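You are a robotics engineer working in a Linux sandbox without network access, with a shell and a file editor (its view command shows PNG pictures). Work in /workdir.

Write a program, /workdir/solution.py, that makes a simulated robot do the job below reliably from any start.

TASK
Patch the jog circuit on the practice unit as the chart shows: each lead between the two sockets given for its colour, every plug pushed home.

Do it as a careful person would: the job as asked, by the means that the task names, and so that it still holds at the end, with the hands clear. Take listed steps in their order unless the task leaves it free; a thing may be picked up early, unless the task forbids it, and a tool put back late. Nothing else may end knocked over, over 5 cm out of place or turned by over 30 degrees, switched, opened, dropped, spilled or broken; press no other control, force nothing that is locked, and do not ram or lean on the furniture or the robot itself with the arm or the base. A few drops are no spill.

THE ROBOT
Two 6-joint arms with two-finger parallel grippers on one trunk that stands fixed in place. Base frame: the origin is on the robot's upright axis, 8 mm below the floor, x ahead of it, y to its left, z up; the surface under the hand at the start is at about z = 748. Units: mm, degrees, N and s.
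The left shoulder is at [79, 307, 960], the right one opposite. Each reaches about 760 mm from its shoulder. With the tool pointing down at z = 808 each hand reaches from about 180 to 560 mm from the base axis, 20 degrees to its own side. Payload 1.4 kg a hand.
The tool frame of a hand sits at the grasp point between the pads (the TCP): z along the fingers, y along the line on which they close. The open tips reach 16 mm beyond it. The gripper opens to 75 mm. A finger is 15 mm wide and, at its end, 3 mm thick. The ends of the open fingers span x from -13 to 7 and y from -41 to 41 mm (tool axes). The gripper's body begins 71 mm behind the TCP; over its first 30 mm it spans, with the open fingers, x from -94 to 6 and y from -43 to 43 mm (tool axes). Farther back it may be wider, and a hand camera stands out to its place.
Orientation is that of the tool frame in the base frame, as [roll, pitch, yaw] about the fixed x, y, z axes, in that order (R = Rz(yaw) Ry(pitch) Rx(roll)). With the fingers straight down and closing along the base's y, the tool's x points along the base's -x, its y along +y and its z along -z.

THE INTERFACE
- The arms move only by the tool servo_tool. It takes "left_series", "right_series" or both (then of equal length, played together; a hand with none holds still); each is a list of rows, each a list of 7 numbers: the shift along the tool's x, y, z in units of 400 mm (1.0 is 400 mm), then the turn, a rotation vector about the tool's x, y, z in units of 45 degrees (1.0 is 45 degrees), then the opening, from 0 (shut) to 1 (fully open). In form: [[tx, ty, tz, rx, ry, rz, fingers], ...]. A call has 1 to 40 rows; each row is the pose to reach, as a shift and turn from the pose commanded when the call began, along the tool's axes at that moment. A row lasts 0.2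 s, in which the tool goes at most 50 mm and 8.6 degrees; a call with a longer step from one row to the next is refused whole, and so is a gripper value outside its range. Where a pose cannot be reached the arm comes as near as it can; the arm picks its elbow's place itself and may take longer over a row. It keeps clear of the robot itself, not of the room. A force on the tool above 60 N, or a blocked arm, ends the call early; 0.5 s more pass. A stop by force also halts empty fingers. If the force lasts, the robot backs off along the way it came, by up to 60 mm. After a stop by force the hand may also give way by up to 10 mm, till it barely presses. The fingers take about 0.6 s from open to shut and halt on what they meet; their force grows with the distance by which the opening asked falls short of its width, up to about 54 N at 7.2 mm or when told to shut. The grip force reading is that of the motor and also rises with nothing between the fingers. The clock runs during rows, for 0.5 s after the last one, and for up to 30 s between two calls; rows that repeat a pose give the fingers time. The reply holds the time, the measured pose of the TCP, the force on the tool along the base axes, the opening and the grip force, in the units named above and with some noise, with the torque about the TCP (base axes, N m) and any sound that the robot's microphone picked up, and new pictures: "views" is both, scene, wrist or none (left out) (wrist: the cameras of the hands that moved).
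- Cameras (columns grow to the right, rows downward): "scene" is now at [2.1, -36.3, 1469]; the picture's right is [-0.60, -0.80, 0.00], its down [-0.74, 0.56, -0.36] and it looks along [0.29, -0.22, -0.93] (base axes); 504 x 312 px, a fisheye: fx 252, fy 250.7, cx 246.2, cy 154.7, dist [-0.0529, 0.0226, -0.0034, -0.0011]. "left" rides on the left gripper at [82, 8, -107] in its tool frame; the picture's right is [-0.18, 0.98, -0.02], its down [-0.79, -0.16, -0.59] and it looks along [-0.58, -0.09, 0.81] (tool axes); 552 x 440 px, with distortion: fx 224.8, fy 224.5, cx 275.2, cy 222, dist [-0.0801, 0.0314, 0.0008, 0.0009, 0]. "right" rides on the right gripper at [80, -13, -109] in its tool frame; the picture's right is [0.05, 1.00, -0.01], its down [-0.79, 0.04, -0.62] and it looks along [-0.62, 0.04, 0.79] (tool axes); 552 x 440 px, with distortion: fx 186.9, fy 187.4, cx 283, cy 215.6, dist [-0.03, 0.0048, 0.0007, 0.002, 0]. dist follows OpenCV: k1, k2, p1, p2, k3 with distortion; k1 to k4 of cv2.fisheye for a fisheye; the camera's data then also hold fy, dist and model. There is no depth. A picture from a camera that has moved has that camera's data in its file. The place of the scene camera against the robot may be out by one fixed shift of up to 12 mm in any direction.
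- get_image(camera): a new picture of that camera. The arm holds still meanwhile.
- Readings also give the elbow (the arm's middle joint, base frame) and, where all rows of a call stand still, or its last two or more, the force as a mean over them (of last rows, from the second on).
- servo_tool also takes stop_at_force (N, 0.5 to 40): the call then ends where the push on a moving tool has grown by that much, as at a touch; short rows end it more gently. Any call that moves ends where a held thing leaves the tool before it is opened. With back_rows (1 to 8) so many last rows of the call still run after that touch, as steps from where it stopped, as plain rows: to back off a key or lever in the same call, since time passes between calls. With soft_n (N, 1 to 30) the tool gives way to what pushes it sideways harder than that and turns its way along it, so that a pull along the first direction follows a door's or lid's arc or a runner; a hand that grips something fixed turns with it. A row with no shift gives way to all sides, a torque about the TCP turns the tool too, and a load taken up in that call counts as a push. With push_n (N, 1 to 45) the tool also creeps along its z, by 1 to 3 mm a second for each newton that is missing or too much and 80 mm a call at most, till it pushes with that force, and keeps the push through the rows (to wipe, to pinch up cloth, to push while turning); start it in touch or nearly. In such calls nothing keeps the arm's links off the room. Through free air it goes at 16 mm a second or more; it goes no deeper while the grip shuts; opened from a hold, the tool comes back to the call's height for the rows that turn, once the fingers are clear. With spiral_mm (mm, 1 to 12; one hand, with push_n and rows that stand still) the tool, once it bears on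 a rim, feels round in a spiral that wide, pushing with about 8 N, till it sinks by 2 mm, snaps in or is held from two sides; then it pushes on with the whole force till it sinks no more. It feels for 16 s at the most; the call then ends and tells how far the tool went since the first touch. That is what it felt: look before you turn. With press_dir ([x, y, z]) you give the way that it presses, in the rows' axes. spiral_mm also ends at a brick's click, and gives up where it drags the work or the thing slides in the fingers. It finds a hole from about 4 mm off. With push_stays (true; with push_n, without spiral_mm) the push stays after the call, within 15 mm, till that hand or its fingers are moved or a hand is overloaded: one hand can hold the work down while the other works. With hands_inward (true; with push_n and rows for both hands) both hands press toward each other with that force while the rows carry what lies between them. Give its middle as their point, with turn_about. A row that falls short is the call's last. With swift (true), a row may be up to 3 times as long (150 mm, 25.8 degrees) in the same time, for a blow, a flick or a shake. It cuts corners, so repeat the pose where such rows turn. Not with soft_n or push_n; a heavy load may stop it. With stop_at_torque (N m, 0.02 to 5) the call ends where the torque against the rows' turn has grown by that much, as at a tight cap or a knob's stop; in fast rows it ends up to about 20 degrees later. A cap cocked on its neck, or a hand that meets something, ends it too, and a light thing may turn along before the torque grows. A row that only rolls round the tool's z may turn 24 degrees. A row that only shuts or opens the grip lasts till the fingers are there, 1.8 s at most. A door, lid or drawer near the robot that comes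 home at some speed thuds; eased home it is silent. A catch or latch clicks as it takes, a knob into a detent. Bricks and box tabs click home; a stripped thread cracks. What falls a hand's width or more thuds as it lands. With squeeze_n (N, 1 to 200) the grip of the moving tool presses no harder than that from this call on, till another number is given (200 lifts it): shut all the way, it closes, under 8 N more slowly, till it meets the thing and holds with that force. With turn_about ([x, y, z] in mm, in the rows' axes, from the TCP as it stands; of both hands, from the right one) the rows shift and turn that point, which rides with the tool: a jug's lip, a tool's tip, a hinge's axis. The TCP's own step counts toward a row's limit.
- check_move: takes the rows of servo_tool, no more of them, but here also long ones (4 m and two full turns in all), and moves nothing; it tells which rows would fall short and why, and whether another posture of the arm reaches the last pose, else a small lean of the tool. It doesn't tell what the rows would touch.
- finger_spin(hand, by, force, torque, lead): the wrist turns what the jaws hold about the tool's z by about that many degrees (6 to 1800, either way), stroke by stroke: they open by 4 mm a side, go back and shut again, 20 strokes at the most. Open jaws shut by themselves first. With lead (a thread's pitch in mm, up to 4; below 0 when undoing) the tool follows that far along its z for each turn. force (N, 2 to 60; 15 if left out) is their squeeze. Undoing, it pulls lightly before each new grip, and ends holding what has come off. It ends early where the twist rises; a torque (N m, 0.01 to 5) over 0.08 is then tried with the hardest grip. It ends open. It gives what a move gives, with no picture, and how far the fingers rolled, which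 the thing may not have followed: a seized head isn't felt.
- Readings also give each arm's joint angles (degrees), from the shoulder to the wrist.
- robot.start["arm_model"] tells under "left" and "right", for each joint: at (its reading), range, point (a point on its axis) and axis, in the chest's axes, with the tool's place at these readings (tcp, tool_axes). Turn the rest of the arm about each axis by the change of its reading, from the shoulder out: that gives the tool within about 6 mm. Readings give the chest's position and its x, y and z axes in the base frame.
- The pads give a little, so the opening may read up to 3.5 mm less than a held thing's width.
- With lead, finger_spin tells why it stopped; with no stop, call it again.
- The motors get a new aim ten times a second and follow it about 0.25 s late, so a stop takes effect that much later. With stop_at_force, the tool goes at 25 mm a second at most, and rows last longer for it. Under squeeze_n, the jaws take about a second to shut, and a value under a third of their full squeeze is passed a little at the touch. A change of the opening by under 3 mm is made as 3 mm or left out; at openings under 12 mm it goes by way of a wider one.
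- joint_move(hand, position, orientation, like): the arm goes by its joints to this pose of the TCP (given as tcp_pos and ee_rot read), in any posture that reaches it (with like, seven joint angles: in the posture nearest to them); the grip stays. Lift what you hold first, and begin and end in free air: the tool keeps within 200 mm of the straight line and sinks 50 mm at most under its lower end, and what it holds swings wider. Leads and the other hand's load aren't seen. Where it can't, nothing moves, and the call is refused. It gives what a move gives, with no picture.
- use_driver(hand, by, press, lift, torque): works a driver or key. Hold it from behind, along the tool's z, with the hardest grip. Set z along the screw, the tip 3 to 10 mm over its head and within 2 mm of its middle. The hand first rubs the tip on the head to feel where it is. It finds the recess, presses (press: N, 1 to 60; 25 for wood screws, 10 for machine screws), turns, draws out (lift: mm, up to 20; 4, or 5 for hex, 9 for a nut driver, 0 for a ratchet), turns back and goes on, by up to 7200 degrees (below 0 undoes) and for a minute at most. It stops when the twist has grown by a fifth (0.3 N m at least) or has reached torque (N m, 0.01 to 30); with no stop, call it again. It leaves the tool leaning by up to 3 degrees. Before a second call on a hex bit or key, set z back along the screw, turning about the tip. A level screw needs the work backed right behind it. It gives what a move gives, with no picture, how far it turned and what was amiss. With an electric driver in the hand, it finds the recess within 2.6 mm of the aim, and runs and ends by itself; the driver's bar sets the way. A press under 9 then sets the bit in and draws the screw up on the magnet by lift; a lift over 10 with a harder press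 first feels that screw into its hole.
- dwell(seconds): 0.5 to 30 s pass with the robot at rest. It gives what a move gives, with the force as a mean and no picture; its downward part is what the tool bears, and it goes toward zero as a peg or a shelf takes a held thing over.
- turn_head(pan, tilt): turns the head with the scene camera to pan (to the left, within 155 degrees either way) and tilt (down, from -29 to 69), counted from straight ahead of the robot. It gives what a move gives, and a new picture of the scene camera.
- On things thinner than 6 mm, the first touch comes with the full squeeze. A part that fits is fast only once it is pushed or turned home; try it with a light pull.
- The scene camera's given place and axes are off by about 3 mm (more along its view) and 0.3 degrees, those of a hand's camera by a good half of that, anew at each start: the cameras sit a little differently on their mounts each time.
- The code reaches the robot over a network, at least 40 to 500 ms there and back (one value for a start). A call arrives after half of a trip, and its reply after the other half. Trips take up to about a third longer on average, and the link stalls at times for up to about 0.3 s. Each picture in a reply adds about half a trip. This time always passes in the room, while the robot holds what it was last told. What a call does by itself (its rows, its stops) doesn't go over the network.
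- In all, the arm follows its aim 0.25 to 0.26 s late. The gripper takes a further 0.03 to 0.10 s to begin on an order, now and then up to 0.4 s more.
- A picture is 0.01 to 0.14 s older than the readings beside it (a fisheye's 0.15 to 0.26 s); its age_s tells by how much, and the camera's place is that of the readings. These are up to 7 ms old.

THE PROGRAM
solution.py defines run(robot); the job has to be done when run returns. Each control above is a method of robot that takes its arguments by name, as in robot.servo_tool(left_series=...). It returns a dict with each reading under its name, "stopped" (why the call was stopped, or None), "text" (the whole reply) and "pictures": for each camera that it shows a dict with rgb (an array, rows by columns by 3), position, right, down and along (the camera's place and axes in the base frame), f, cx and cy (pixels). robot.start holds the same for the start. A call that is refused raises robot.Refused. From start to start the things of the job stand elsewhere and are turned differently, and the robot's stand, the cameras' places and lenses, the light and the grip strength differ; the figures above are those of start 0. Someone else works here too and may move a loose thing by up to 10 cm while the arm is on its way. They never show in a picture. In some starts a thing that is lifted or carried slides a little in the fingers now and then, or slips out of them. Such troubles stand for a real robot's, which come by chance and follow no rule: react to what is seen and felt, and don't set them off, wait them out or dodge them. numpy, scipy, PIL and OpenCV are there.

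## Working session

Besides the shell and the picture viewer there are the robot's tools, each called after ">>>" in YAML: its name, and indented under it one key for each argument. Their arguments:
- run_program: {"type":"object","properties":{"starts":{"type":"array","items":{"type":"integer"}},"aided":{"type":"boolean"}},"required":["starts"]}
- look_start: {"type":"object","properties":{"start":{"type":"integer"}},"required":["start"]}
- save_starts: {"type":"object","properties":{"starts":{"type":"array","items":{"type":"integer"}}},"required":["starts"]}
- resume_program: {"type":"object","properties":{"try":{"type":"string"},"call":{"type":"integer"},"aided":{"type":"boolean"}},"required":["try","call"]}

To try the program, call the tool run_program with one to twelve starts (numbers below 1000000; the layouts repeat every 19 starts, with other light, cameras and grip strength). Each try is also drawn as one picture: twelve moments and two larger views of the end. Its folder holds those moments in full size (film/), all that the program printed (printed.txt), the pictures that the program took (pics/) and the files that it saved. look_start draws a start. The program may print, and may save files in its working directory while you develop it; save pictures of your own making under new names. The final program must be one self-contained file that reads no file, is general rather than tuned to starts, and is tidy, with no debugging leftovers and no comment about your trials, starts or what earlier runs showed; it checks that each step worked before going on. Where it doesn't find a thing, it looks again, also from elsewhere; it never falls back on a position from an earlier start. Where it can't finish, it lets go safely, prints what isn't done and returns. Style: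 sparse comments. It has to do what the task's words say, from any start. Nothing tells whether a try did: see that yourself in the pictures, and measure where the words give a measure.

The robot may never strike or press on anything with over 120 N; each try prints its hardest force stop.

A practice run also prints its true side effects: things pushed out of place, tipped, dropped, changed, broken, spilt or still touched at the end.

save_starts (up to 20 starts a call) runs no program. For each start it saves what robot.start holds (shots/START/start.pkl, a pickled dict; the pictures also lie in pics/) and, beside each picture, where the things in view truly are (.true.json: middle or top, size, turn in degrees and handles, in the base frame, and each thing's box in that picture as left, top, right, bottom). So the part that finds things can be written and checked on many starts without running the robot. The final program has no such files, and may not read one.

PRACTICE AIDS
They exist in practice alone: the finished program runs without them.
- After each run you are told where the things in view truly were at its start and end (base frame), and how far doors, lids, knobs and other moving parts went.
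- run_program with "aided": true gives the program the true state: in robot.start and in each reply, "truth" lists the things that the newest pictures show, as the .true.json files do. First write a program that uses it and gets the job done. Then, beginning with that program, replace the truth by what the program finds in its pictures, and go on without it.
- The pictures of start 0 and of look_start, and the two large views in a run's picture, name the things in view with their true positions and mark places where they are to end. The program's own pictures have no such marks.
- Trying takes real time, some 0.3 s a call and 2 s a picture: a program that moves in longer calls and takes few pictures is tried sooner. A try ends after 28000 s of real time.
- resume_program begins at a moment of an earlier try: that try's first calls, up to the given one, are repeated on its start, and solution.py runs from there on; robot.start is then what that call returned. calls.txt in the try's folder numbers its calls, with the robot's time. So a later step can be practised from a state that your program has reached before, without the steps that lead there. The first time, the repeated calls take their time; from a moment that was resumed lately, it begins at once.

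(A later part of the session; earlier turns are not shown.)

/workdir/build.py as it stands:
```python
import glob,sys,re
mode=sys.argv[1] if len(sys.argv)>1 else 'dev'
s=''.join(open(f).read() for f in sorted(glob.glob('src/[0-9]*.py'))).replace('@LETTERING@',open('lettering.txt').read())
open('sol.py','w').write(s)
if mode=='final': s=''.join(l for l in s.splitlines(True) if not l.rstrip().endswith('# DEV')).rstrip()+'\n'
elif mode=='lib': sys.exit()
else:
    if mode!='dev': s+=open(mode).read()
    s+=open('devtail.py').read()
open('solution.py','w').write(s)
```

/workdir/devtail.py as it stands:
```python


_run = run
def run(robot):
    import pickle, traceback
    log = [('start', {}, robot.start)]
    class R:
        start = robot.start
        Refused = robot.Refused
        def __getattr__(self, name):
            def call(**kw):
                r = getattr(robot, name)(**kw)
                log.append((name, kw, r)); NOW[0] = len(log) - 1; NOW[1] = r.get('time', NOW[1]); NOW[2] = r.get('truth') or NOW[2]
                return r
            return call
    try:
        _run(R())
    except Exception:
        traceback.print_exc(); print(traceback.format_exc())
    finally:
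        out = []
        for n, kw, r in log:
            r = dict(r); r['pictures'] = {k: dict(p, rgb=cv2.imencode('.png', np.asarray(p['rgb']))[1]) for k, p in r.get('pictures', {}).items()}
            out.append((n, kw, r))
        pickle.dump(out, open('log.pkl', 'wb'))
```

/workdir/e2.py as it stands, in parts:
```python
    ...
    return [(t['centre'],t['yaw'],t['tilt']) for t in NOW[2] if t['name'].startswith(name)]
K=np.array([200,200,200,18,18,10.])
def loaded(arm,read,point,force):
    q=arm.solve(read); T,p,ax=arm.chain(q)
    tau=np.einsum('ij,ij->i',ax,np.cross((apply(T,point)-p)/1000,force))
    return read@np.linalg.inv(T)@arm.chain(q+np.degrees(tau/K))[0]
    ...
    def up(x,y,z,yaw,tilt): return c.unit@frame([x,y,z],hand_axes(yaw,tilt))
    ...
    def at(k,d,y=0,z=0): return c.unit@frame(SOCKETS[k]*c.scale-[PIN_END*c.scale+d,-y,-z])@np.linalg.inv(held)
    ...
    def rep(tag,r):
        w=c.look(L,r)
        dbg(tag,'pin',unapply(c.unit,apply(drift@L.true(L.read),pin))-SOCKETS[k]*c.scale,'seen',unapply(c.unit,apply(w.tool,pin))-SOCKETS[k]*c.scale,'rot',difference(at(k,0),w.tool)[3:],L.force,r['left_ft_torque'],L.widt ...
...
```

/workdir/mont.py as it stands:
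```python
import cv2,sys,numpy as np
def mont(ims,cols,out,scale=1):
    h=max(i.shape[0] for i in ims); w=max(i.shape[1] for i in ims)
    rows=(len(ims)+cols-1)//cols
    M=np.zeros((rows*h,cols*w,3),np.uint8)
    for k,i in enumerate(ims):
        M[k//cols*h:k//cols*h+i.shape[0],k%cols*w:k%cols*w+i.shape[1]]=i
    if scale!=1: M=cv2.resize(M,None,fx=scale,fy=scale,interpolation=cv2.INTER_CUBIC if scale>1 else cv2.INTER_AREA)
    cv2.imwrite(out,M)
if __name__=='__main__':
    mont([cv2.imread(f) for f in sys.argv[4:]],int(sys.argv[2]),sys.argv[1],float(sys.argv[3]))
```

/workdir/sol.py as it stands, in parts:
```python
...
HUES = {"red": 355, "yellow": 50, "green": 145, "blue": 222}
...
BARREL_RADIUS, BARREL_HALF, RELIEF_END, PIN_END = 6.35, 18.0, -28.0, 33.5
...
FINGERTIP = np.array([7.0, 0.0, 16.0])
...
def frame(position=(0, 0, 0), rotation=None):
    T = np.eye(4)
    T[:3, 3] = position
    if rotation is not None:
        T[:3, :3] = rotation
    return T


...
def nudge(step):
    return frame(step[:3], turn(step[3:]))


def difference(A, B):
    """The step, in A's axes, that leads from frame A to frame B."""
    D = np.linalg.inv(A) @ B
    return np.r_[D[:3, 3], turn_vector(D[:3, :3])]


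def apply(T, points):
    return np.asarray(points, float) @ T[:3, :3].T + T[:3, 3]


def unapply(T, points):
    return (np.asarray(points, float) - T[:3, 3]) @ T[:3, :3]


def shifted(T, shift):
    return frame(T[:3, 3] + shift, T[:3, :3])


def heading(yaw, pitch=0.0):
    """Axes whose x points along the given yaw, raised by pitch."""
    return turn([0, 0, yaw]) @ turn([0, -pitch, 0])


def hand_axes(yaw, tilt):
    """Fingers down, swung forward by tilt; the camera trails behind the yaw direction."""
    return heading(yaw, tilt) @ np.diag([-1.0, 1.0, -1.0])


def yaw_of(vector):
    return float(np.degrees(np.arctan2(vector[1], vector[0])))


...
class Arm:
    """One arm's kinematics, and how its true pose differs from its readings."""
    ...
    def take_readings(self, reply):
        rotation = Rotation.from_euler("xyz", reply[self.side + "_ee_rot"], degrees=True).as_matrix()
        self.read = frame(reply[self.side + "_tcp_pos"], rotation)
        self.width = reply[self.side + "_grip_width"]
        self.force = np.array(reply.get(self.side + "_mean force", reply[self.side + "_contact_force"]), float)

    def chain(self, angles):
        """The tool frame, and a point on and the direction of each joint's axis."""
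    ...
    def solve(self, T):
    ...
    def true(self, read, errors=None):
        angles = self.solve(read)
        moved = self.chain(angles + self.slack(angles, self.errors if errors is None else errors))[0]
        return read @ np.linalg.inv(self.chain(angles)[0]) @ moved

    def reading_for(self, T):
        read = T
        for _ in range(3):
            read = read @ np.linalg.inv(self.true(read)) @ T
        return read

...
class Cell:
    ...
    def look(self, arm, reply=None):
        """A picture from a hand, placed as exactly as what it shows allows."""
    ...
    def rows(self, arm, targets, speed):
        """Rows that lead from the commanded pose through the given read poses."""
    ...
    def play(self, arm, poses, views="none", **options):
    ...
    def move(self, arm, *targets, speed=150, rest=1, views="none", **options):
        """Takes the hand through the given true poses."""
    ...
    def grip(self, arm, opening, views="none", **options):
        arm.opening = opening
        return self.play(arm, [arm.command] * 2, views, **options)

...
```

```bash
cd /workdir; cat > t8.py <<'E'
from sol import *
import pickle,json,glob
np.set_printoptions(precision=2,suppress=True,linewidth=220)
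log=pickle.load(open('runs/006_start3/log.pkl','rb'))
st=log[0][2]
A=Arm('left',st)
cmd=A.read
for i,(n,kw,r) in enumerate(log):
    if n!='servo_tool' or 'left_series' not in kw: continue
    row=np.array(kw['left_series'][-1])
    cmd=cmd@nudge(row[:6]*[400,400,400,45,45,45])
    A.take_readings(r)
    qc=A.solve(cmd); q=A.solve(A.read)
    T,p,ax=A.chain(q)
    F=np.array(r['left_contact_force']); M=np.array(r['left_ft_torque'])
    tau=np.einsum('ij,ij->i',ax,np.cross((T[:3,3]-p)/1000,F)+M)
    if 17<i<34: print(i,len(kw['left_series']),'dq',q-qc,'tau',tau,F,difference(cmd,A.read))
    if r['stopped']: cmd=A.read; print(r['text'], [k for k in r])
print(A.range, A.base, A.links)
T,p,ax=A.chain([0,0,90,0,90,0]); print(unapply(T,p), A.wrist)
E
python3 t8.py; cat > lay.py <<'E'
from sol import *
import pickle,json,glob
def truths(n):
    d={}
    for f in glob.glob(f'shots/{n}/**/*.true.json',recursive=True):
        j=json.load(open(f)); j=j if isinstance(j,list) else j.get('things',j)
        for t in j: d[(t['name'],tuple(t.get('centre',t.get('top',[]))))]=t
    return list(d.values())
def layout(n):
    T=[t for m in (n,) for t in truths(m)]
    u=[t for t in T if t['name']=='practice unit']
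    if not u: return None
    u=u[0]; s=u['size'][0]/416.5
    U=frame([*u['centre'][:2],u['foot_top_z'][0]],heading(u['yaw']+90))@frame([-u['size'][1]/2,0,0])
    P={c:[frame(t['centre'],heading(t['yaw']+90))@frame([-6.5,0,0]) for t in T if t['name']==c+' practice plug'] for c in HUES}
    return U,s,P,T
if __name__=='__main__':
  for n in list(range(20))+[22,35,37,38,41]:
    l=layout(n)
    if not l: print(n,None); continue
    U,s,P,T=l
    print(n,U[:3,3].round(),round(yaw_of(U[:3,0])),round(s,2),' | '.join(c[0]+' '+' '.join('(%d,%d,%d)'%(*unapply(U,p[:3,3])[:2],yaw_of(U[:3,:3].T@p[:3,0])) for p in P[c]) for c in P),{tuple(t['size']) for t in T if 'plug' in t['name']})
E
python3 lay.py
```

```text
18 5 dq [ 0.05  0.08  0.06  2.51 -0.38  0.09] tau [ 0.11 -0.48  0.72  0.52  0.05 -0.03] [-3.7  0.9  3.1] [11.07  2.66 -1.92 -0.45  2.56  0.57]
19 4 dq [ 0.08  0.05  0.42  4.81 -0.91  0.15] tau [ 0.77  0.25  1.91  1.06 -0.27  0.06] [-6.6 -0.1  1.7] [23.12  5.59 -4.73 -0.75  5.15  1.16]
20 5 dq [ 0.21  0.31  0.43  7.85 -1.46  0.15] tau [ 0.37  2.02  4.16  2.35 -0.27 -0.07] [-8.8  1.9 -0.9] [36.92  8.54 -8.06 -1.17  8.37  2.08]
21 5 dq [ 0.26  0.29  0.74 11.3  -2.33  0.09] tau [ 0.91  2.16  6.17  3.37 -0.42  0.03] [-16.    2.6   0.7] [ 52.81  12.35 -13.97  -1.41  12.1    3.09]
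22 5 dq [ 0.47  0.38  0.77 15.03 -2.93  0.18] tau [ 1.12  3.49  8.23  4.73 -0.6  -0.18] [-19.2   3.4  -0.1] [ 67.69  15.78 -20.72  -1.86  15.81   4.15]
23 5 dq [ 0.49  0.35  1.08 18.39 -3.81  0.16] tau [ 1.7   3.89  8.75  5.05 -0.85 -0.1 ] [-20.5   2.   -0.7] [ 82.06  19.95 -28.52  -2.06  19.43   5.13]
24 5 dq [ 0.42  0.47  1.59 20.66 -4.62  0.07] tau [ 2.31  5.21 10.61  6.06 -1.15 -0.08] [-23.8   1.3  -2.6] [ 94.6   24.32 -35.05  -2.18  22.34   5.96]
25 5 dq [ 0.47  0.73  1.56 25.82 -6.4   0.15] tau [ 0.16  1.16  0.16  0.01 -0.19  0.03] [ 2.4 -1.3 -3.6] [113.75  28.78 -48.11  -2.08  27.89   7.09]
time: 54.2
left_tcp_pos: [413.1, 180.5, 801.0]
left_ee_rot: [179.9, 32.0, 179.4]
left_contact_force: [2.4, -1.3, -3.6]
left_mean force: [-35.37, 4.57, -2.29]
left_ft_torque: [0.06, 0.32, 0.01]
left_grip_width: 11.8
left_grip_force: 49.8
left_joint angles: [21.5, 19.9, 0.0, 129.0, 0.9, 101.0, 18.0]
left_elbow: [162.1, 259.9, 1207.9]
right_tcp_pos: [405.9, 47.7, 863.9]
right_ee_rot: [179.4, 54.7, -106.6]
right_contact_force: [-0.1, -0.3, -0.2]
right_mean force: [-2.4, -0.81, 1.07]
right_ft_torque: [-0.02, 0.0, 0.04]
right_grip_width: 74.9
right_grip_force: 0.1
right_joint angles: [37.4, 27.0, 0.0, 113.4, -8.9, 60.8, -22.9]
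right_elbow: [171.1, -214.9, 1194.9]
left joints allow a turn about the tool's z of: [100.0, -100.0]
chest position: [0.3, -0.0, 960.1]
chest axes: [[1.0, -0.0001, -0.0001], [0.0001, 1.0, 0.0], [0.0001, 0.0, 1.0]]
head pan, tilt: [0.0, 51.9]
heard: snap
stops so far: 1
stopped in row 5 (left hand): the arm was blocked; the commanded pose is now the measured one ['stopped', 'text', 'time', 'left_tcp_pos', 'left_ee_rot', 'left_contact_force', 'left_mean force', 'left_ft_torque', 'left_grip_width', 'left_grip_force', 'left_joint angles', 'left_elbow', 'right_tcp_pos', 'right_ee_rot', 'right_contact_force', 'right_mean force', 'right_ft_torque', 'right_grip_width', 'right_grip_force', 'right_joint angles', 'right_elbow', "left joints allow a turn about the tool's z of", 'chest position', 'chest axes', 'head pan, tilt', 'heard', 'stops so far', 'stopped in row 5 (left hand)', 'truth', 'pictures', 'short']
27 3 dq [ 0.11 -0.12  0.07 -0.2   0.62 -0.19] tau [ 0.22 -2.83 -1.44 -0.13  0.01  0.01] [-2.2  0.  10.1] [-1.28  0.96 -0.28 -0.45 -0.43  0.22]
28 5 dq [-0.03 -0.38 -0.04 -3.29  1.05 -0.15] tau [ 0.07 -3.51 -2.49 -0.74  0.13 -0.01] [-0.4 -0.1 10.8] [-16.37  -2.01   0.76   0.12  -3.77  -0.69]
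29 5 dq [ 0.08 -0.41 -0.55 -5.99  1.81 -0.1 ] tau [-0.2  -4.21 -2.76 -0.83  0.32 -0.13] [-0.9  1.1 13. ] [-31.82  -5.69   1.12   0.47  -7.01  -1.32]
30 5 dq [-0.16 -0.67 -0.22 -9.95  2.23 -0.24] tau [ 0.08 -3.99 -4.52 -1.93  0.08  0.01] [ 5.1 -1.8  9.5] [-47.02  -7.75   0.91   1.16 -10.76  -2.15]
31 5 dq [ -0.11  -0.47  -0.8  -12.39   3.26  -0.15] tau [-0.73 -4.12 -5.26 -2.32  0.42 -0.1 ] [ 8.2 -0.4  9. ] [-61.16  -9.8    0.46   1.14 -13.7   -2.77]
32 5 dq [ -0.39  -0.45  -0.86 -16.54   3.76  -0.31] tau [-1.39 -4.92 -7.72 -3.66  0.66 -0.09] [14.9 -0.8  8.3] [-78.89 -12.29  -1.16   1.92 -17.74  -3.62]
33 4 dq [-0.39  1.23 -0.01 -6.93  1.35 -0.28] tau [-1.81  5.06 -1.18 -1.11  0.05  0.01] [ 19.2  -1.3 -22.1] [-22.41  -3.16   8.4    0.38  -5.66  -1.46]
[[-148.  173.]
 [ -88.  118.]
 [   2.  175.]
 [ -88.   88.]
 [   2.  178.]
 [-118.  118.]] [ 60.1 300.  960.1] [np.float64(20.00399960007998), np.float64(264.05094205474813), np.float64(252.22055824218614), np.float64(73.96213279047778)]
[[ 320.82   -0.01 -505.39]
 [ 279.92    0.   -485.38]
 [  15.87   -0.08 -485.33]
 [ -44.03   -0.05 -240.32]
 [ -83.51   -0.03 -166.36]
 [ -44.04   -0.03 -131.02]] [ -44.04   -0.03 -166.36]
0 [ 458. -141.  748.] -2 0.99 r (73,243,172) (79,292,172) | y (-103,244,83) (-53,238,83) | g (82,-257,-27) (60,-301,-27) | b (-87,-212,100) (-37,-204,100) {(13.0, 13.0, 49.0)}
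1 None
2 None
3 [453. 123. 732.] 0 0.98 r (23,274,-164) (9,322,-164) | y (-91,230,95) (-41,234,95) | g (70,-263,-14) (57,-312,-14) | b (-108,-215,84) (-58,-220,84) {(13.0, 13.0, 49.0)}
4 [515.  24. 741.] -5 0.88 r (102,250,-140) | y (-134,144,96) (-84,149,96) | g (81,-284,-9) | b (-52,-304,91) (-2,-301,91) {(11.0, 11.0, 43.0)}
5 None
6 [446. 171. 742.] 3 1.03 r (-65,226,175) (-60,276,175) | y (-83,134,69) (-36,117,69) | g (17,-253,-5) (13,-303,-5) | b (-118,-270,82) (-68,-277,82) {(13.0, 13.0, 51.0)}
7 [475.  30. 734.] -8 0.93 r (-11,266,-144) (-40,307,-144) | y (-116,112,104) (-67,124,104) | g (21,-236,40) (53,-273,40) | b (-74,-219,129) (-36,-187,129) {(12.0, 12.0, 46.0)}
8 None
9 None
10 None
11 [469.  71. 735.] -6 0.93 r (-13,260,-164) (-26,308,-164) | y (-132,230,96) (-81,234,97) | g (37,-269,-6) (31,-319,-6) | b (-89,-156,101) (-39,-144,97) {(12.0, 12.0, 46.0)}
12 [516. 144. 746.] -6 1.01 r (36,268,-162) (20,314,-162) | y (-121,219,83) (-73,213,83) | g (17,-266,3) (19,-316,3) | b (-85,-164,88) (-35,-166,88) {(13.0, 13.0, 50.0)}
13 [470. -28. 743.] 9 1.01 r (-66,269,148) (-40,311,148) | y (-137,195,59) (-94,170,59) | g (-1,-255,-10) (-10,-305,-10) | b (-134,-160,108) (-87,-145,108) {(13.0, 13.0, 50.0)}
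14 [503. -86. 741.] 5 0.91 r (49,266,162) (64,314,162) | y (-86,263,98) (-36,269,98) | g (-5,-247,-38) (-36,-287,-38) | b (-104,-173,100) (-55,-164,100) {(12.0, 12.0, 45.0)}
15 [ 474. -155.  742.] 4 1.02 r (108,269,162) (124,317,162) | y (-73,272,70) (-26,254,70) | g (-102,-240,-7) (-108,-289,-7) | b (-145,-136,79) (-95,-147,79) {(13.0, 13.0, 50.0)}
16 [390. 359. 747.] 57 0.91 r (82,226,-157) (63,272,-157) | y (-127,132,82) (-79,121,73) | g (-76,-232,15) (-62,-280,15) | b (-151,-144,62) {(12.0, 12.0, 45.0)}
17 [468.  66. 737.] 12 0.91 r (62,275,168) (73,323,168) | y (-73,272,79) (-24,262,79) | g (-65,-233,16) (-51,-281,16) | b (-124,-166,99) (-76,-158,99) {(12.0, 12.0, 45.0)}
18 [ 393. -362.  736.] -39 0.95 r (3,287,157) (22,334,157) | y (-129,213,45) (-93,179,45) | g (-56,-223,16) (-42,-271,16) | b (-149,-156,102) (-100,-146,102) {(12.0, 12.0, 47.0)}
19 [ 458. -141.  748.] -2 0.99 r (73,243,172) (79,292,172) | y (-103,244,83) (-53,238,83) | g (82,-257,-27) (60,-301,-27) | b (-87,-212,100) (-37,-204,100) {(13.0, 13.0, 49.0)}
22 [453. 123. 732.] 0 0.98 r (23,274,-164) (9,322,-164) | y (-91,230,95) (-41,234,95) | g (70,-263,-14) (57,-311,-14) | b (-108,-215,84) (-58,-220,84) {(13.0, 13.0, 49.0)}
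35 [390. 359. 747.] 57 0.91 r (82,226,-157) (63,272,-157) | y (-127,132,82) (-79,121,73) | g (-76,-232,15) (-62,-280,15) | b (-151,-144,62) (-111,-168,62) {(12.0, 12.0, 45.0)}
37 [ 393. -362.  736.] -39 0.95 r (3,287,157) (22,334,157) | y (-129,213,45) (-93,179,45) | g (-56,-223,16) (-42,-271,16) | b (-149,-156,102) (-100,-146,102) {(12.0, 12.0, 47.0)}
38 [ 458. -141.  748.] -2 0.99 r (73,243,172) (79,292,172) | y (-103,244,83) (-53,238,83) | g (60,-301,-27) | b (-87,-212,100) (-37,-204,100) {(13.0, 13.0, 49.0)}
41 [453. 123. 732.] 0 0.98 r (23,274,-164) (9,322,-164) | y (-91,230,95) (-41,234,95) | g (70,-263,-14) (57,-311,-14) | b (-108,-215,84) (-58,-220,84) {(13.0, 13.0, 49.0)}
```

```bash
cd /workdir; python3 - <<'E'
s=open('e2.py').read()
s=s.replace("tilt=30","tilt=38").replace("K=np.array([200,200,200,18,18,10.])","K=np.array([200,200,200,15,15,10.])")
s=s[:s.index("    depth=0\n")]+'''
    c.move(R,up(-100,-250,200,40,40))
    def push(T,F,tag,speed=60):
        poses=c.rows(L,[loaded(L,L.reading_for(D@T),pin,n*F)],speed)
        r=c.play(L,poses+poses[-1:]*2,views='wrist'); rep(tag,r); return r
    for y,z in ((0,5),(-2,0),(-3,0),(-4,0),(1,0),(2,0),(3,0),(0,1.5),(0,2.5),(0,3.5),(0,-1.5),(0,-2.5),(0,-3.5)):
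        rep(('pre',y,z),c.move(L,D@at(k,3,y,z),speed=40,views='wrist'))
        push(at(k,-2,y,z),7,('push',y,z))
        push(at(k,1,y,z),0,('free',y,z))
        c.move(L,D@at(k,12,y,z),speed=40)
    c.move(L,D@at(k,3),speed=40)
    push(at(k,-2),7,7); push(at(k,-7),14,14); push(at(k,-7),0,0)
    c.grip(L,26)
    P=at(k,-7)@held
    G=frame(apply(P,[-14,0,-8]),hand_axes(c.yaw,58))@frame(-FINGERTIP)
    v=c.look(L,c.move(L,D@G,speed=60,views='wrist')); drift=v.drift; D=np.linalg.inv(drift)
    held=np.linalg.inv(G)@P; pin=apply(held,[PIN_END*c.scale,0,0])
    c.move(L,D@G); rep('regrip',c.grip(L,0,views='wrist')); robot.get_image(camera='right')
    for F in (14,20,25,30,35,40,45,50):
        if push(at(k,-10),F,F)['short']: break
    push(at(k,-12),0,0)
    c.grip(L,26,views='wrist')
    rep('end',c.move(L,shifted(at(k,0),[0,0,40]),views='both')); robot.get_image(camera='right')
'''
open('e3.py','w').write(s)
E
python3 build.py e3.py
```

```text
(no output)
```

>>> run_program:
  starts: [3]
  aided: true

```text
start 3: the program ran to its end; ended at 155 s after 88 calls; force stops 0; side effects: none; picture: runs/007_start3/film.png
truly, at the start (base frame, mm): red practice lead middle [589.0, 452.0, 735.0]; red practice plug middle [470.0, 396.0, 739.0], turned 106.0 degrees; red practice plug middle [456.0, 444.0, 739.0], turned 106.0 degrees; yellow practice lead middle [397.0, 232.0, 735.0]; yellow practice plug middle [361.0, 360.0, 739.0], turned 5.0 degrees; yellow practice plug middle [411.0, 364.0, 739.0], turned 5.0 degrees; green practice lead middle [650.0, -199.0, 735.0]; green practice plug middle [530.0, -142.0, 739.0], turned -104.0 degrees; green practice plug middle [517.0, -191.0, 739.0], turned -104.0 degrees; blue practice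 lead middle [384.0, 41.0, 735.0]; blue practice plug middle [345.0, -86.0, 739.0], turned -6.0 degrees; blue practice plug middle [395.0, -91.0, 739.0], turned -6.0 degrees; red coil middle [206.0, -489.0, 758.0], turned -177.0 degrees; practice unit middle [515.0, 123.0, 794.0], turned -90.0 degrees; practice stop button middle [530.0, 44.0, 836.0], slid to -0.0 (shut 0.0, open 3.0); practice start button middle [530.0, -34.0, 836.0], slid to -0.0 (shut 0.0, open 3.0)
truly, at the end (base frame, mm): red practice lead middle [589.0, 452.0, 735.0]; red practice plug middle [470.0, 396.0, 739.0], turned 106.0 degrees; red practice plug middle [456.0, 444.0, 739.0], turned 106.0 degrees; yellow practice lead middle [323.0, 203.0, 736.0]; yellow practice plug middle [442.0, 181.0, 785.0], turned -90.0 degrees; yellow practice plug middle [390.0, 324.0, 739.0], turned -34.0 degrees; green practice lead middle [650.0, -199.0, 735.0]; green practice plug middle [530.0, -142.0, 739.0], turned -104.0 degrees; green practice plug middle [517.0, -191.0, 739.0], turned -104.0 degrees; blue practice lead middle [384.0, 41.0, 735.0]; blue practice plug middle [345.0, -86.0, 739.0], turned -6.0 degrees; blue practice plug middle [395.0, -91.0, 739.0], turned -6.0 degrees; practice unit middle [514.0, 123.0, 794.0], turned -90.0 degrees; practice stop button middle [530.0, 44.0, 836.0], slid to -0.0 (shut 0.0, open 3.0); practice start button middle [530.0, -34.0, 836.0], slid to -0.0 (shut 0.0, open 3.0); wiring chart middle [819.0, 95.0, 868.0], turned -102.0 degrees
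truly, parts that move: practice stop button slides from 0 (shut) to 3 (open) mm: -0 at the start, -0 to -0 on the way, -0 at the end; practice start button slides from 0 (shut) to 3 (open) mm: -0 at the start, -0 to -0 on the way, -0 at the end
04] 11.8 [] [([438.0, 181.0, 785.0], -89.0, 92), ([390.0, 324.0, 739.0], -34.0, 90)] [([514.0, 123.0, 794.0], -90.0, 0)]
[81 145s] face left (24, 24) [ 0.5 -0.2  0.1  0.1  0.2 -0.1] 1.18 [447.3 118.9 733.9  -0.6] 986.56
[81 145s] 20 pin [13.1  2.8  2.9] seen [ 8.1 -0.2 -1. ] rot [-0.5  0.6  0.7] [-30.2   3.3   7.1] [0.06, 0.09, 0.07] 11.8 [] [([439.0, 181.0, 785.0], -90.0, 92), ([390.0, 324.0, 739.0], -34.0, 90)] [([514.0, 123.0, 794.0], -90.0, 0)]
[82 146s] face left (24, 24) [ 0.5 -0.2  0.1  0.1  0.2 -0.1] 1.18 [447.3 118.9 733.9  -0.6] 986.56
[82 146s] 25 pin [15.5  2.   4.3] seen [10.4 -0.1 -0.9] rot [-0.6  0.8  0.5] [-24.1   4.   -3.7] [0.11, 0.47, -0.04] 11.8 ['heard: snap'] [([442.0, 181.0, 785.0], -89.0, 92), ([390.0, 324.0, 739.0], -34.0, 90)] [([514.0, 123.0, 794.0], -90.0, 0)]
[83 148s] face left (24, 24) [ 0.5 -0.2  0.1  0.1  0.2 -0.1] 1.18 [447.3 118.9 733.9  -0.6] 986.56
[83 148s] 30 pin [16.9  2.4  4.8] seen [10.7 -0.1 -0.9] rot [-0.7  0.8  0.6] [-27.5   2.9   2.9] [-0.05, 0.41, -0.02] 11.8 [] [([442.0, 181.0, 785.0], -89.0, 92), ([390.0, 324.0, 739.0], -34.0, 90)] [([514.0, 123.0, 794.0], -90.0, 0)]
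[84 150s] short stopped in row 4 (left hand): the arm was blocked; the commanded pose is now the measured one ['stops so far: 1', 'stopped in row 4 (left hand): the arm was blocked; the commanded pose is now the measured one']
[84 150s] face left (24, 24) [ 0.5 -0.2  0.1  0.1  0.2 -0.1] 1.18 [447.3 118.9 733.9  -0.6] 986.56
[84 150s] 35 pin [11.9  2.8 -1.3] seen [10.6  0.  -1.2] rot [-0.8  1.4  0.9] [-39.2   4.    2.3] [0.13, 0.06, 0.03] 11.8 ['stops so far: 1', 'stopped in row 4 (left hand): the arm was blocked; the commanded pose is now the measured one'] [([442.0, 181.0, 786.0], -90.0, 91), ([390.0, 324.0, 739.0], -34.0, 90)] [([514.0, 123.0, 794.0], -90.0, 0)]
[85 152s] face left (24, 24) [ 0.5 -0.2  0.1  0.1  0.2 -0.1] 1.18 [447.3 118.9 733.9  -0.6] 986.56
[85 152s] 0 pin [11.9  2.2 -0.3] seen [10.6  0.  -0.7] rot [-0.1  0.1  0.3] [-2.3 -1.1  4.4] [0.04, 0.37, 0.0] 11.8 ['stops so far: 1'] [([442.0, 181.0, 785.0], -90.0, 92), ([390.0, 324.0, 739.0], -34.0, 90)] [([514.0, 123.0, 794.0], -90.0, 0)]
[87 154s] face left (28, 28) [ 0.5 -0.2  0.1  0.1  0.2 -0.1] 1.18 [447.3 118.9 733.9  -0.6] 986.56
[87 154s] end pin [ 6.8  0.8 48.1] seen [ 6.2  0.8 47.7] rot [ 0.1 -2.3 -0.6] [ 1.7 -0.5 -1.7] [-0.03, -0.01, -0.06] 25.9 ['stops so far: 1'] [([442.0, 181.0, 785.0], -90.0, 92), ([390.0, 324.0, 739.0], -34.0, 90)] [([514.0, 123.0, 794.0], -90.0, 0)]
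```

```bash
cd /workdir; grep -v ' face ' runs/007*/printed.txt | sed 's/(\[39[0-9].0, 3[0-9.]*, 739.0\], -[0-9.]*, 90)//; s/\.0\b//g' | cut -c1-230
```

```text
[3 6s] search score 0.94
[3 6s] unit [451.  115.  742.   -0.3] 0.97
[5 11s] tips left 74.9 [-6.6 -0.6 -3.8 -0.8] 5.63 [ 2.  -3.1 -2.6]
[9 22s] plug [357.5 347.1 740.1] 93.98 0.92
[10 23s] tips left 34.6 [-0.5 -0.1  0.1 -0.1] 1.4 [ 2.3 -3.2 -2.7]
[10 23s] plug [357.4 345.9 739.8] 93.26 0.91
[11 26s] tips left 34.6 [-0.4  0.1  0.2  0. ] 1.04 [ 2.4 -3.2 -2.9]
[11 26s] plug [357.2 345.5 739.3] 93.09 0.78
[12 27s] 11.8 49.8 [ 0.2 -0.2  1.6]
[12 27s] plug [356.1 345.  739.8] 93 0.68
[19 43s] ('pre', 0, 5) pin [-4.  -0.2  4.1] seen [-4.4 -0.2  3.5] rot [-0.1  0.2  0. ] [-0.8 -0.8 -1.5] [-0.05, 0.04, 0.02] 11.8 [] [([428, 181, 788], -90, 93), ] [([515, 123, 794], -90, 0)]
[20 45s] ('push', 0, 5) pin [-0.9  0.6  3.1] seen [-3.4  0.3  1. ] rot [0.1 1.6 0.2] [-11.2   2.3  -1.7] [-0.08, 0.14, -0.04] 11.8 [] [([429, 181, 786], -90, 92), ] [([515, 123, 794], -90, 0)]
[21 47s] ('free', 0, 5) pin [-3.7 -0.3  1.9] seen [-3.9  1.1  1.6] rot [0.  0.9 0. ] [ 2.  -0.7 -0.3] [-0.03, 0.08, -0.01] 11.8 [] [([429, 182, 787], -90, 93), ] [([515, 123, 794], -90, 0)]
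[23 50s] ('pre', -2, 0) pin [-4.5 -2.  -0.7] seen [-4.7 -2.  -1. ] rot [-0.1  0.2  0.1] [-2.4  0.8  0.5] [0.01, 0.01, 0] 11.8 [] [([428, 179, 784], -90, 93), ] [([515, 123, 794], -90, 0)]
[24 52s] ('push', -2, 0) pin [2.9 0.5 1.7] seen [ 0.9  0.6 -0.1] rot [-0.6  0.3  0.1] [-10.    3.3   0.2] [-0.04, 0.09, 0.03] 11.8 [] [([434, 181, 785], -89, 93), ] [([515, 123, 794], -90, 0)]
[25 54s] ('free', -2, 0) pin [ 0.2 -1.7  0.8] seen [0.8 0.6 0.1] rot [-0.5 -0.1 -0.3] [ 5.4  1.  -5.5] [0, 0.32, -0.06] 11.8 [] [([434, 181, 785], -89, 93), ] [([515, 123, 794], -90, 0)]
[27 56s] ('pre', -3, 0) pin [-4.  -2.8  0.6] seen [-4.3 -2.7  0.5] rot [-0.4  0.1 -0.1] [-2.9  0.8  0.6] [-0.05, -0.05, 0.04] 11.8 [] [([428, 178, 783], -89, 88), ] [([515, 123, 794], -90, 0)]
[28 58s] ('push', -3, 0) pin [-1.7 -2.   0.2] seen [-4.2 -2.8 -1.3] rot [-0.2  1.3  0.6] [-15.    1.9   3.7] [0.03, -0.12, 0.07] 11.8 [] [([428, 178, 782], -90, 86), ] [([515, 123, 794], -90, 0)]
[29 60s] ('free', -3, 0) pin [-3.8 -2.2 -1.8] seen [-4.2 -2.3 -2.2] rot [0.  0.8 0.1] [-1.3 -0.8  1.1] [0, 0.06, 0.02] 11.8 [] [([428, 179, 781], -90, 87), ] [([515, 123, 794], -90, 0)]
[31 63s] ('pre', -4, 0) pin [-4.1 -3.4 -0. ] seen [-4.3 -3.6 -0.3] rot [-0.2  0.  -0.3] [-2.1  1.1  0.4] [-0.08, -0.11, 0.04] 11.8 [] [([428, 177, 782], -89, 88), ] [([515, 123, 794], -90, 0)]
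[32 65s] ('push', -4, 0) pin [-1.7 -3.  -1.3] seen [-4.2 -3.8 -2.8] rot [-0.1  1.6  0.3] [-16.6   3.    4.6] [0.02, -0.18, 0.1] 11.8 [] [([428, 177, 780], -90, 86), ] [([515, 123, 794], -90, 0)]
[33 67s] ('free', -4, 0) pin [-5.1 -3.3 -2. ] seen [-4.8 -1.6 -2.6] rot [-0.3  0.9  0.1] [ 0.6 -0.5 -0.6] [0.03, 0.08, -0.02] 11.8 [] [([428, 179, 780], -89, 87), ] [([515, 123, 794], -90, 0)]
[35 70s] ('pre', 1, 0) pin [-4.3  1.4 -0.3] seen [-4.3  1.9 -0.5] rot [-0.2  0.2 -0.1] [-0.7  0.   2.2] [0.02, 0.04, 0.01] 11.8 [] [([428, 183, 782], -89, 88), ] [([515, 123, 794], -90, 0)]
[36 72s] ('push', 1, 0) pin [-1.7  2.2 -1.3] seen [-4.2  1.5 -2.8] rot [-0.3  1.3  0.4] [-16.6   2.5   4.1] [0.02, -0.17, 0.07] 11.8 [] [([428, 183, 780], -90, 87), ] [([515, 123, 794], -90, 0)]
[37 73s] ('free', 1, 0) pin [-3.8  1.5 -2.6] seen [-4.2  1.5 -3.1] rot [-0.2  0.9  0.2] [ 1.9 -1.5 -1.1] [0.04, 0.06, 0.01] 11.8 [] [([428, 183, 780], -90, 87), ] [([515, 123, 794], -90, 0)]
[39 76s] ('pre', 2, 0) pin [-4.   2.4 -0.5] seen [-4.3  2.5 -0.7] rot [-0.1  0.2 -0.1] [-4.7  0.2  2.7] [0.02, 0.03, 0.09] 11.8 [] [([428, 183, 782], -89, 88), ] [([515, 123, 794], -90, 0)]
[40 78s] ('push', 2, 0) pin [-1.7  2.9 -1.1] seen [-4.2  2.4 -2.4] rot [-0.2  1.6  0.3] [-13.    0.2   4.7] [0.13, 0.06, 0.03] 11.8 [] [([428, 183, 781], -90, 86), ] [([515, 123, 794], -90, 0)]
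[41 80s] ('free', 2, 0) pin [-4.1  1.5 -2.1] seen [-4.2  3.1 -2.6] rot [-0.2  0.9  0.2] [-1.3  1.   0.3] [-0.04, 0, 0] 11.8 [] [([428, 184, 780], -89, 87), ] [([515, 123, 794], -90, 0)]
[43 83s] ('pre', 3, 0) pin [-4.2  2.9 -0.1] seen [-4.3  2.9 -0.5] rot [-0.2  0.1  0.1] [-2.1  0.4  2.3] [-0.01, 0.01, -0.02] 11.8 [] [([428, 184, 782], -89, 88), ] [([515, 123, 794], -90, 0)]
[44 84s] ('push', 3, 0) pin [-1.6  3.6 -0.5] seen [-4.2  2.8 -2. ] rot [-0.1  1.4  0.4] [-15.1   1.8   4.2] [0.01, -0.12, 0.07] 11.8 [] [([428, 184, 781], -90, 87), ] [([515, 123, 794], -90, 0)]
[45 86s] ('free', 3, 0) pin [-4.4  3.1 -1.7] seen [-4.3  4.6 -2.1] rot [-0.4  0.7 -0. ] [ 1.4 -0.5 -0.1] [0.04, 0.03, 0] 11.8 [] [([428, 185, 781], -89, 87), ] [([515, 123, 794], -90, 0)]
[47 89s] ('pre', 0, 1.5) pin [-4.2 -0.5  2. ] seen [-4.3  0.5  1.7] rot [-0.1  0.1 -0. ] [-2.1  0.9  1.1] [0, -0.02, -0.02] 11.8 [] [([428, 181, 784], -89, 88), ] [([515, 123, 794], -90, 0)]
[48 91s] ('push', 0, 1.5) pin [-1.6  0.8  1.1] seen [-4.2  0.3 -0.4] rot [-0.1  1.4  0.4] [-14.9   1.8   2.4] [0.01, -0.12, 0.09] 11.8 [] [([428, 181, 783], -90, 87), ] [([515, 123, 794], -90, 0)]
[49 93s] ('free', 0, 1.5) pin [-4.7  1.  -0.1] seen [-5.   1.1 -0.6] rot [0.  0.6 0.1] [ 2.5 -2.  -2.1] [0.04, 0.09, 0.02] 11.8 [] [([428, 182, 782], -90, 88), ] [([515, 123, 794], -90, 0)]
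[51 96s] ('pre', 0, 2.5) pin [-3.7 -0.6  3.2] seen [-3.9 -0.4  2.7] rot [-0.1  0.  -0. ] [ 2. -1. -1.] [-0.05, -0.06, -0.01] 11.8 [] [([429, 181, 785], -89, 88), ] [([515, 123, 794], -90, 0)]
[52 98s] ('push', 0, 2.5) pin [5.2 0.9 5.8] seen [3.3 0.4 4.1] rot [-0.3 -0.1 -0.2] [-10.6   2.6   0.2] [0.03, 0.13, 0.02] 11.8 [] [([436, 181, 787], -89, 88), ] [([515, 123, 794], -90, 0)]
[53 99s] ('free', 0, 2.5) pin [ 2.3 -1.8  4.9] seen [2.9 0.5 4.3] rot [ 0.1 -0.7 -0.6] [ 7.9 -0.9 -7. ] [-0.01, 0.17, -0.06] 11.8 [] [([436, 181, 787], -89, 89), ] [([515, 123, 794], -90, 0)]
[55 102s] ('pre', 0, 3.5) pin [ 1.6 -0.9  8.3] seen [2.4 0.7 8.2] rot [-0.1 -1.3 -0.9] [-1.   0.5 -1.8] [-0.01, -0.25, 0.06] 11.8 [] [([435, 181, 788], -89, 84), ] [([514, 123, 794], -90, 0)]
[56 104s] ('push', 0, 3.5) pin [4.3 0.9 8.2] seen [2.5 0.6 7.3] rot [-0.3 -0.2 -0. ] [-14.9   1.6   7.3] [0.01, -0.26, 0.05] 11.8 [] [([435, 181, 788], -89, 84), ] [([514, 123, 794], -90, 0)]
[57 106s] ('free', 0, 3.5) pin [ 1.4 -1.4  7. ] seen [2.5 0.6 7.2] rot [-0.3 -0.9 -0.4] [0.3 0.5 1.3] [-0.01, -0.05, -0.07] 11.8 [] [([435, 181, 788], -89, 85), ] [([514, 123, 794], -90, 0)]
[59 109s] ('pre', 0, -1.5) pin [ 1.6 -0.9  5.1] seen [2.8 0.4 6.1] rot [-0.3 -1.9 -0.6] [-7.6  2.7  8.3] [-0.04, -0.4, 0.03] 11.8 [] [([435, 181, 787], -89, 88), ] [([514, 123, 794], -90, 0)]
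[60 110s] ('push', 0, -1.5) pin [5.9 1.  4.9] seen [4.7 0.5 3.7] rot [-0.1 -1.  -0.1] [-16.4   2.    6.7] [0, -0.31, 0.04] 11.8 [] [([437, 181, 786], -89, 89), ] [([514, 123, 794], -90, 0)]
[61 112s] ('free', 0, -1.5) pin [ 3.2 -1.5  3.8] seen [4.6 0.5 3.7] rot [-0.1 -1.3 -0.4] [ 2.5 -0.7  1.2] [0.06, 0.05, -0.05] 11.8 [] [([437, 181, 786], -89, 90), ] [([514, 123, 794], -90, 0)]
[63 115s] ('pre', 0, -2.5) pin [ 2.5 -0.9  5.4] seen [3.8 0.5 6.4] rot [-0.3 -2.  -0.8] [-7.5  2.3  7.7] [-0.07, -0.45, 0.04] 11.8 [] [([436, 181, 787], -89, 87), ] [([514, 123, 794], -90, 0)]
[64 117s] ('push', 0, -2.5) pin [5.6 1.  4.4] seen [4.5 0.5 3.8] rot [-0.5 -1.  -0. ] [-18.3   2.6   9.2] [0.02, -0.34, 0.08] 11.8 [] [([437, 181, 786], -89, 89), ] [([514, 123, 794], -90, 0)]
[65 119s] ('free', 0, -2.5) pin [ 3.3 -0.8  3.1] seen [4.5 0.5 3.5] rot [-0.3 -1.3 -0.2] [-1.2  0.1  5.3] [0.05, -0.19, 0.05] 11.8 [] [([437, 181, 786], -89, 90), ] [([514, 123, 794], -90, 0)]
[67 122s] ('pre', 0, -3.5) pin [-0.7 -0.1  1.7] seen [-0.1  0.4  2.4] rot [-0.5 -1.2 -0.1] [-8.3  1.8  9. ] [0, -0.41, 0.08] 11.8 [] [([432, 181, 785], -89, 91), ] [([514, 123, 794], -90, 0)]
[68 124s] ('push', 0, -3.5) pin [4.1 0.6 1.4] seen [2.9 0.5 0. ] rot [-0.2 -0.4  0.1] [-14.4   2.9   5.2] [-0.07, -0.16, 0.08] 11.8 [] [([435, 181, 785], -89, 94), ] [([514, 123, 794], -90, 0)]
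[69 126s] ('free', 0, -3.5) pin [ 1.6 -1.9  0.4] seen [2.8 0.5 0. ] rot [-0.1 -0.8 -0.2] [ 5.6 -0.7 -2.7] [0.06, 0.18, -0.04] 11.8 [] [([435, 181, 784], -89, 94), ] [([514, 123, 794], -90, 0)]
[72 130s] 7 pin [3.4 0.6 3. ] seen [2.1 0.5 1.4] rot [-0.3  0.4  0.1] [-9.1  0.9  0.2] [-0.02, 0.04, 0.01] 11.8 [] [([434, 181, 785], -89, 91), ] [([514, 123, 794], -90, 0)]
[73 132s] 14 pin [8.7 1.3 3.9] seen [5.4 0.5 1.3] rot [-0.3  0.7  0.4] [-21.8   2.    4.3] [0.04, -0.15, 0.08] 11.8 [] [([437, 181, 786], -89, 91), ] [([514, 123, 794], -90, 0)]
[74 134s] 0 pin [4.9 0.7 0.8] seen [5.4 0.5 1.3] rot [-0.2  0.3  0.2] [-7.   0.8  9.9] [0.02, -0.32, 0.05] 11.8 [] [([437, 181, 785], -89, 92), ] [([514, 123, 794], -90, 0)]
[78 140s] regrip pin [ 6.4 -0.1 -0.4] seen [ 6.1  0.  -0.3] rot [-0.3 -0.1 -0. ] [-0.3  0.5  2.3] [-0.05, -0.06, 0] 11.8 [] [([437, 181, 785], -90, 92), ] [([514, 123, 794], -90, 0)]
[80 143s] 14 pin [11.1  2.3  2.1] seen [ 6.8 -0.2 -0.8] rot [-0.6  0.4  0.6] [-21.7   2.6   1.4] [-0.07, -0.11, 0.04] 11.8 [] [([438, 181, 785], -89, 92), ] [([514, 123, 794], -90, 0)]
[81 145s] 20 pin [13.1  2.8  2.9] seen [ 8.1 -0.2 -1. ] rot [-0.5  0.6  0.7] [-30.2   3.3   7.1] [0.06, 0.09, 0.07] 11.8 [] [([439, 181, 785], -90, 92), ] [([514, 123, 794], -90, 0)]
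[82 146s] 25 pin [15.5  2.   4.3] seen [10.4 -0.1 -0.9] rot [-0.6  0.8  0.5] [-24.1   4.   -3.7] [0.11, 0.47, -0.04] 11.8 ['heard: snap'] [([442, 181, 785], -89, 92), ] [([514, 123, 794], -90, 0)]
[83 148s] 30 pin [16.9  2.4  4.8] seen [10.7 -0.1 -0.9] rot [-0.7  0.8  0.6] [-27.5   2.9   2.9] [-0.05, 0.41, -0.02] 11.8 [] [([442, 181, 785], -89, 92), ] [([514, 123, 794], -90, 0)]
[84 150s] short stopped in row 4 (left hand): the arm was blocked; the commanded pose is now the measured one ['stops so far: 1', 'stopped in row 4 (left hand): the arm was blocked; the commanded pose is now the measured one']
[84 150s] 35 pin [11.9  2.8 -1.3] seen [10.6  0.  -1.2] rot [-0.8  1.4  0.9] [-39.2   4.    2.3] [0.13, 0.06, 0.03] 11.8 ['stops so far: 1', 'stopped in row 4 (left hand): the arm was blocked; the commanded pose is now the measure
[85 152s] 0 pin [11.9  2.2 -0.3] seen [10.6  0.  -0.7] rot [-0.1  0.1  0.3] [-2.3 -1.1  4.4] [0.04, 0.37, 0] 11.8 ['stops so far: 1'] [([442, 181, 785], -90, 92), ] [([514, 123, 794], -90, 0)]
[87 154s] end pin [ 6.8  0.8 48.1] seen [ 6.2  0.8 47.7] rot [ 0.1 -2.3 -0.6] [ 1.7 -0.5 -1.7] [-0.03, -0.01, -0.06] 25.9 ['stops so far: 1'] [([442, 181, 785], -90, 92), ] [([514, 123, 794], -90, 0)]
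```

```bash
cd /workdir; cat > lg.py <<'E'
import pickle,cv2,glob,numpy as np
def load(run):
    d=glob.glob(f'/workdir/runs/{int(run):03d}_*')[0]
    log=pickle.load(open(d+'/log.pkl','rb'))
    return log
def pic(log,i,cam=None):
    p=log[i][2]['pictures']; p=p[cam] if cam else list(p.values())[0]
    return dict(p,rgb=cv2.imdecode(p['rgb'],cv2.IMREAD_COLOR))
def save(name,ims,cols):
    h=max(i.shape[0] for i in ims); w=max(i.shape[1] for i in ims)
    rows=(len(ims)+cols-1)//cols
    out=np.zeros((h*rows,w*cols,3),np.uint8)
    for k,i in enumerate(ims):
        i=np.clip(i,0,255).astype(np.uint8)
        if i.ndim==2: i=np.dstack([i]*3)
        out[k//cols*h:k//cols*h+i.shape[0],k%cols*w:k%cols*w+i.shape[1]]=i
    cv2.imwrite(name,out[...,::-1])
if __name__=='__main__':
    import sys
    log=load(sys.argv[1]); ims=[]; ids=[]
    for a in sys.argv[3:]:
        if '-' in a: ids+=range(int(a.split('-')[0]),int(a.split('-')[1])+1)
        else: ids.append(int(a))
    for i in ids:
        if i>=len(log): break
        for cam in log[i][2]['pictures']:
            im=pic(log,i,cam)['rgb']
            if cam!='scene': im=im[::-1,::-1].copy()
            cv2.putText(im,f'{i} {cam}',(5,20),0,0.7,(255,0,255),2); ims.append(im)
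    cols=int(sys.argv[2])
    if cols>3: ims=[cv2.resize(i,None,fx=3/cols,fy=3/cols,interpolation=cv2.INTER_AREA) for i in ims]
    save('/workdir/v/m.png',ims,cols)
E
python3 - <<'E'
from lg import *
log=load(7); ims=[]
for i in (11,12,23,27,55,69):
    im=pic(log,i)['rgb'][180:270,235:315].astype(float)
    ims.append(cv2.resize(255*(im/255)**0.7,None,fx=6,fy=6,interpolation=cv2.INTER_CUBIC))
save('v/m.png',ims,3)
E
```

```text
(no output)
```

View /workdir/v/m.png

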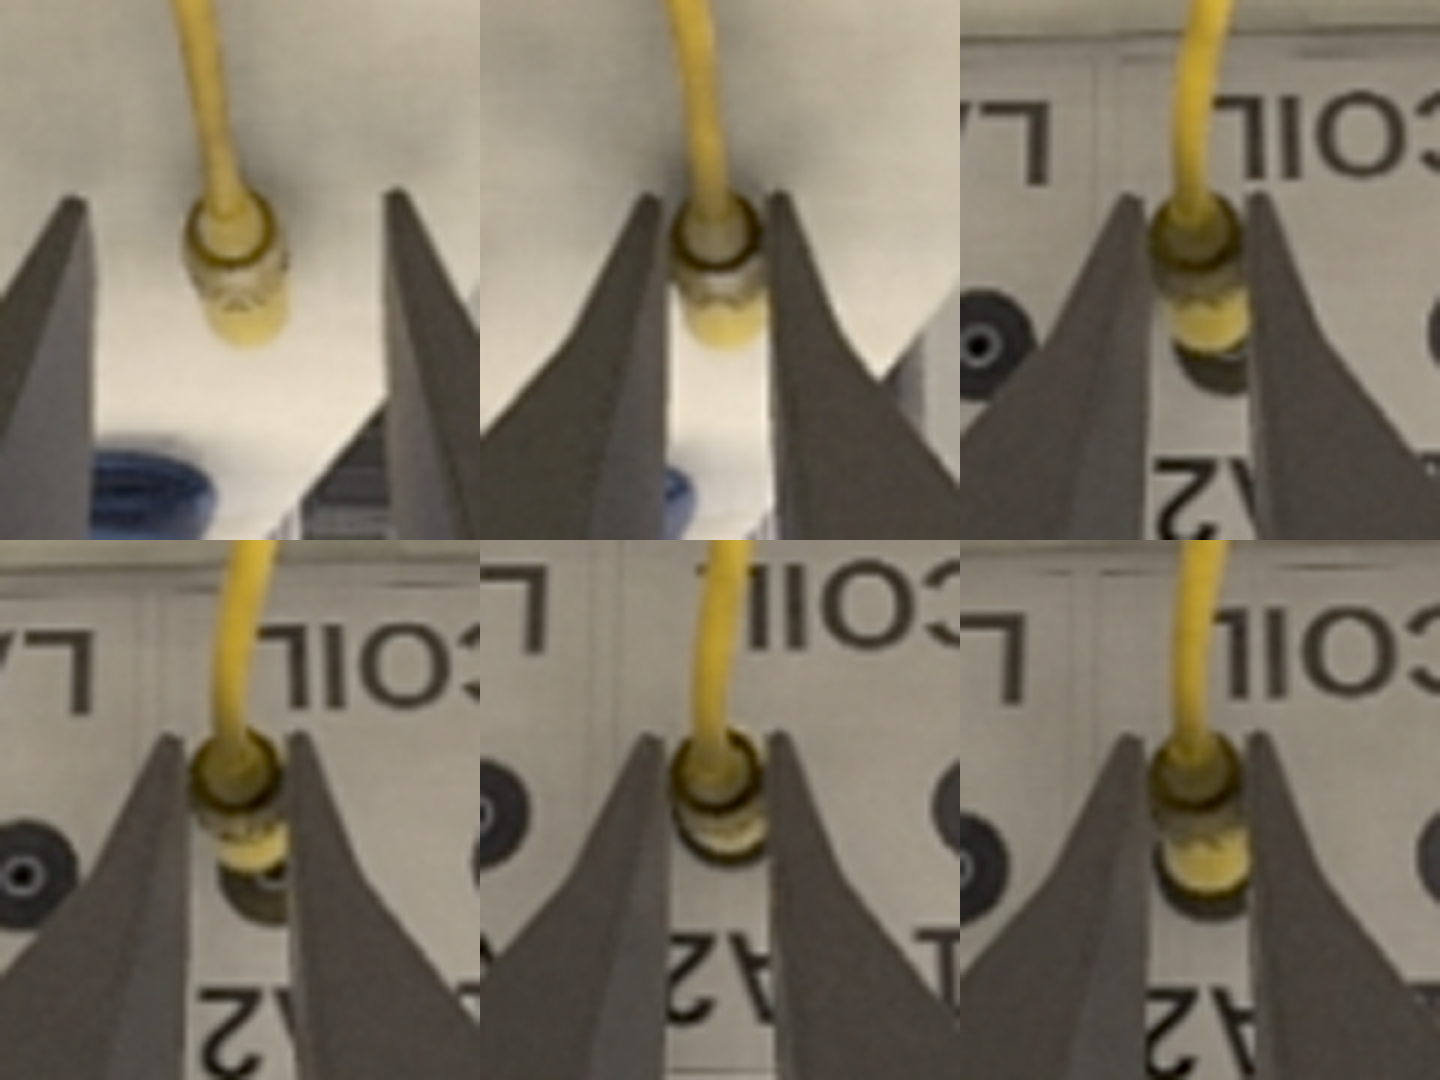

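```bash
cd /workdir; ls runs/002*/pics/*.png runs/003*/pics/*.png | tr '\n' ' '; python3 mont.py v/m.png 5 0.6 runs/002*/pics/0[0-9][1-9]_[lr]*.png runs/003*/pics/0[0-9][1-9]_[lr]*.png
```

```text
runs/002_start3/pics/000_left.png runs/002_start3/pics/000_right.png runs/002_start3/pics/000_scene.png runs/002_start3/pics/006_scene.png runs/002_start3/pics/007_left.png runs/002_start3/pics/008_left.png runs/002_start3/pics/010_left.png runs/002_start3/pics/011_left.png runs/002_start3/pics/012_left.png runs/002_start3/pics/013_left.png runs/002_start3/pics/015_left.png runs/002_start3/pics/018_left.png runs/003_start3/pics/000_left.png runs/003_start3/pics/000_right.png runs/003_start3/pics/000_scene.png runs/003_start3/pics/001_left.png runs/003_start3/pics/002_left.png runs/003_start3/pics/003_left.png runs/003_start3/pics/005_left.png runs/003_start3/pics/006_left.png runs/003_start3/pics/007_left.png runs/003_start3/pics/009_left.png runs/003_start3/pics/010_left.png runs/003_start3/pics/011_left.png runs/003_start3/pics/013_left.png runs/003_start3/pics/014_left.png runs/003_start3/pics/015_left.png runs/003_start3/pics/017_left.png runs/003_start3/pics/020_right.png runs/003_start3/pics/021_right.png runs/003_start3/pics/022_right.png runs/003_start3/pics/024_right.png runs/003_start3/pics/025_left.png runs/003_start3/pics/026_right.png runs/003_start3/pics/029_right.png runs/003_start3/pics/031_right.png 
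```

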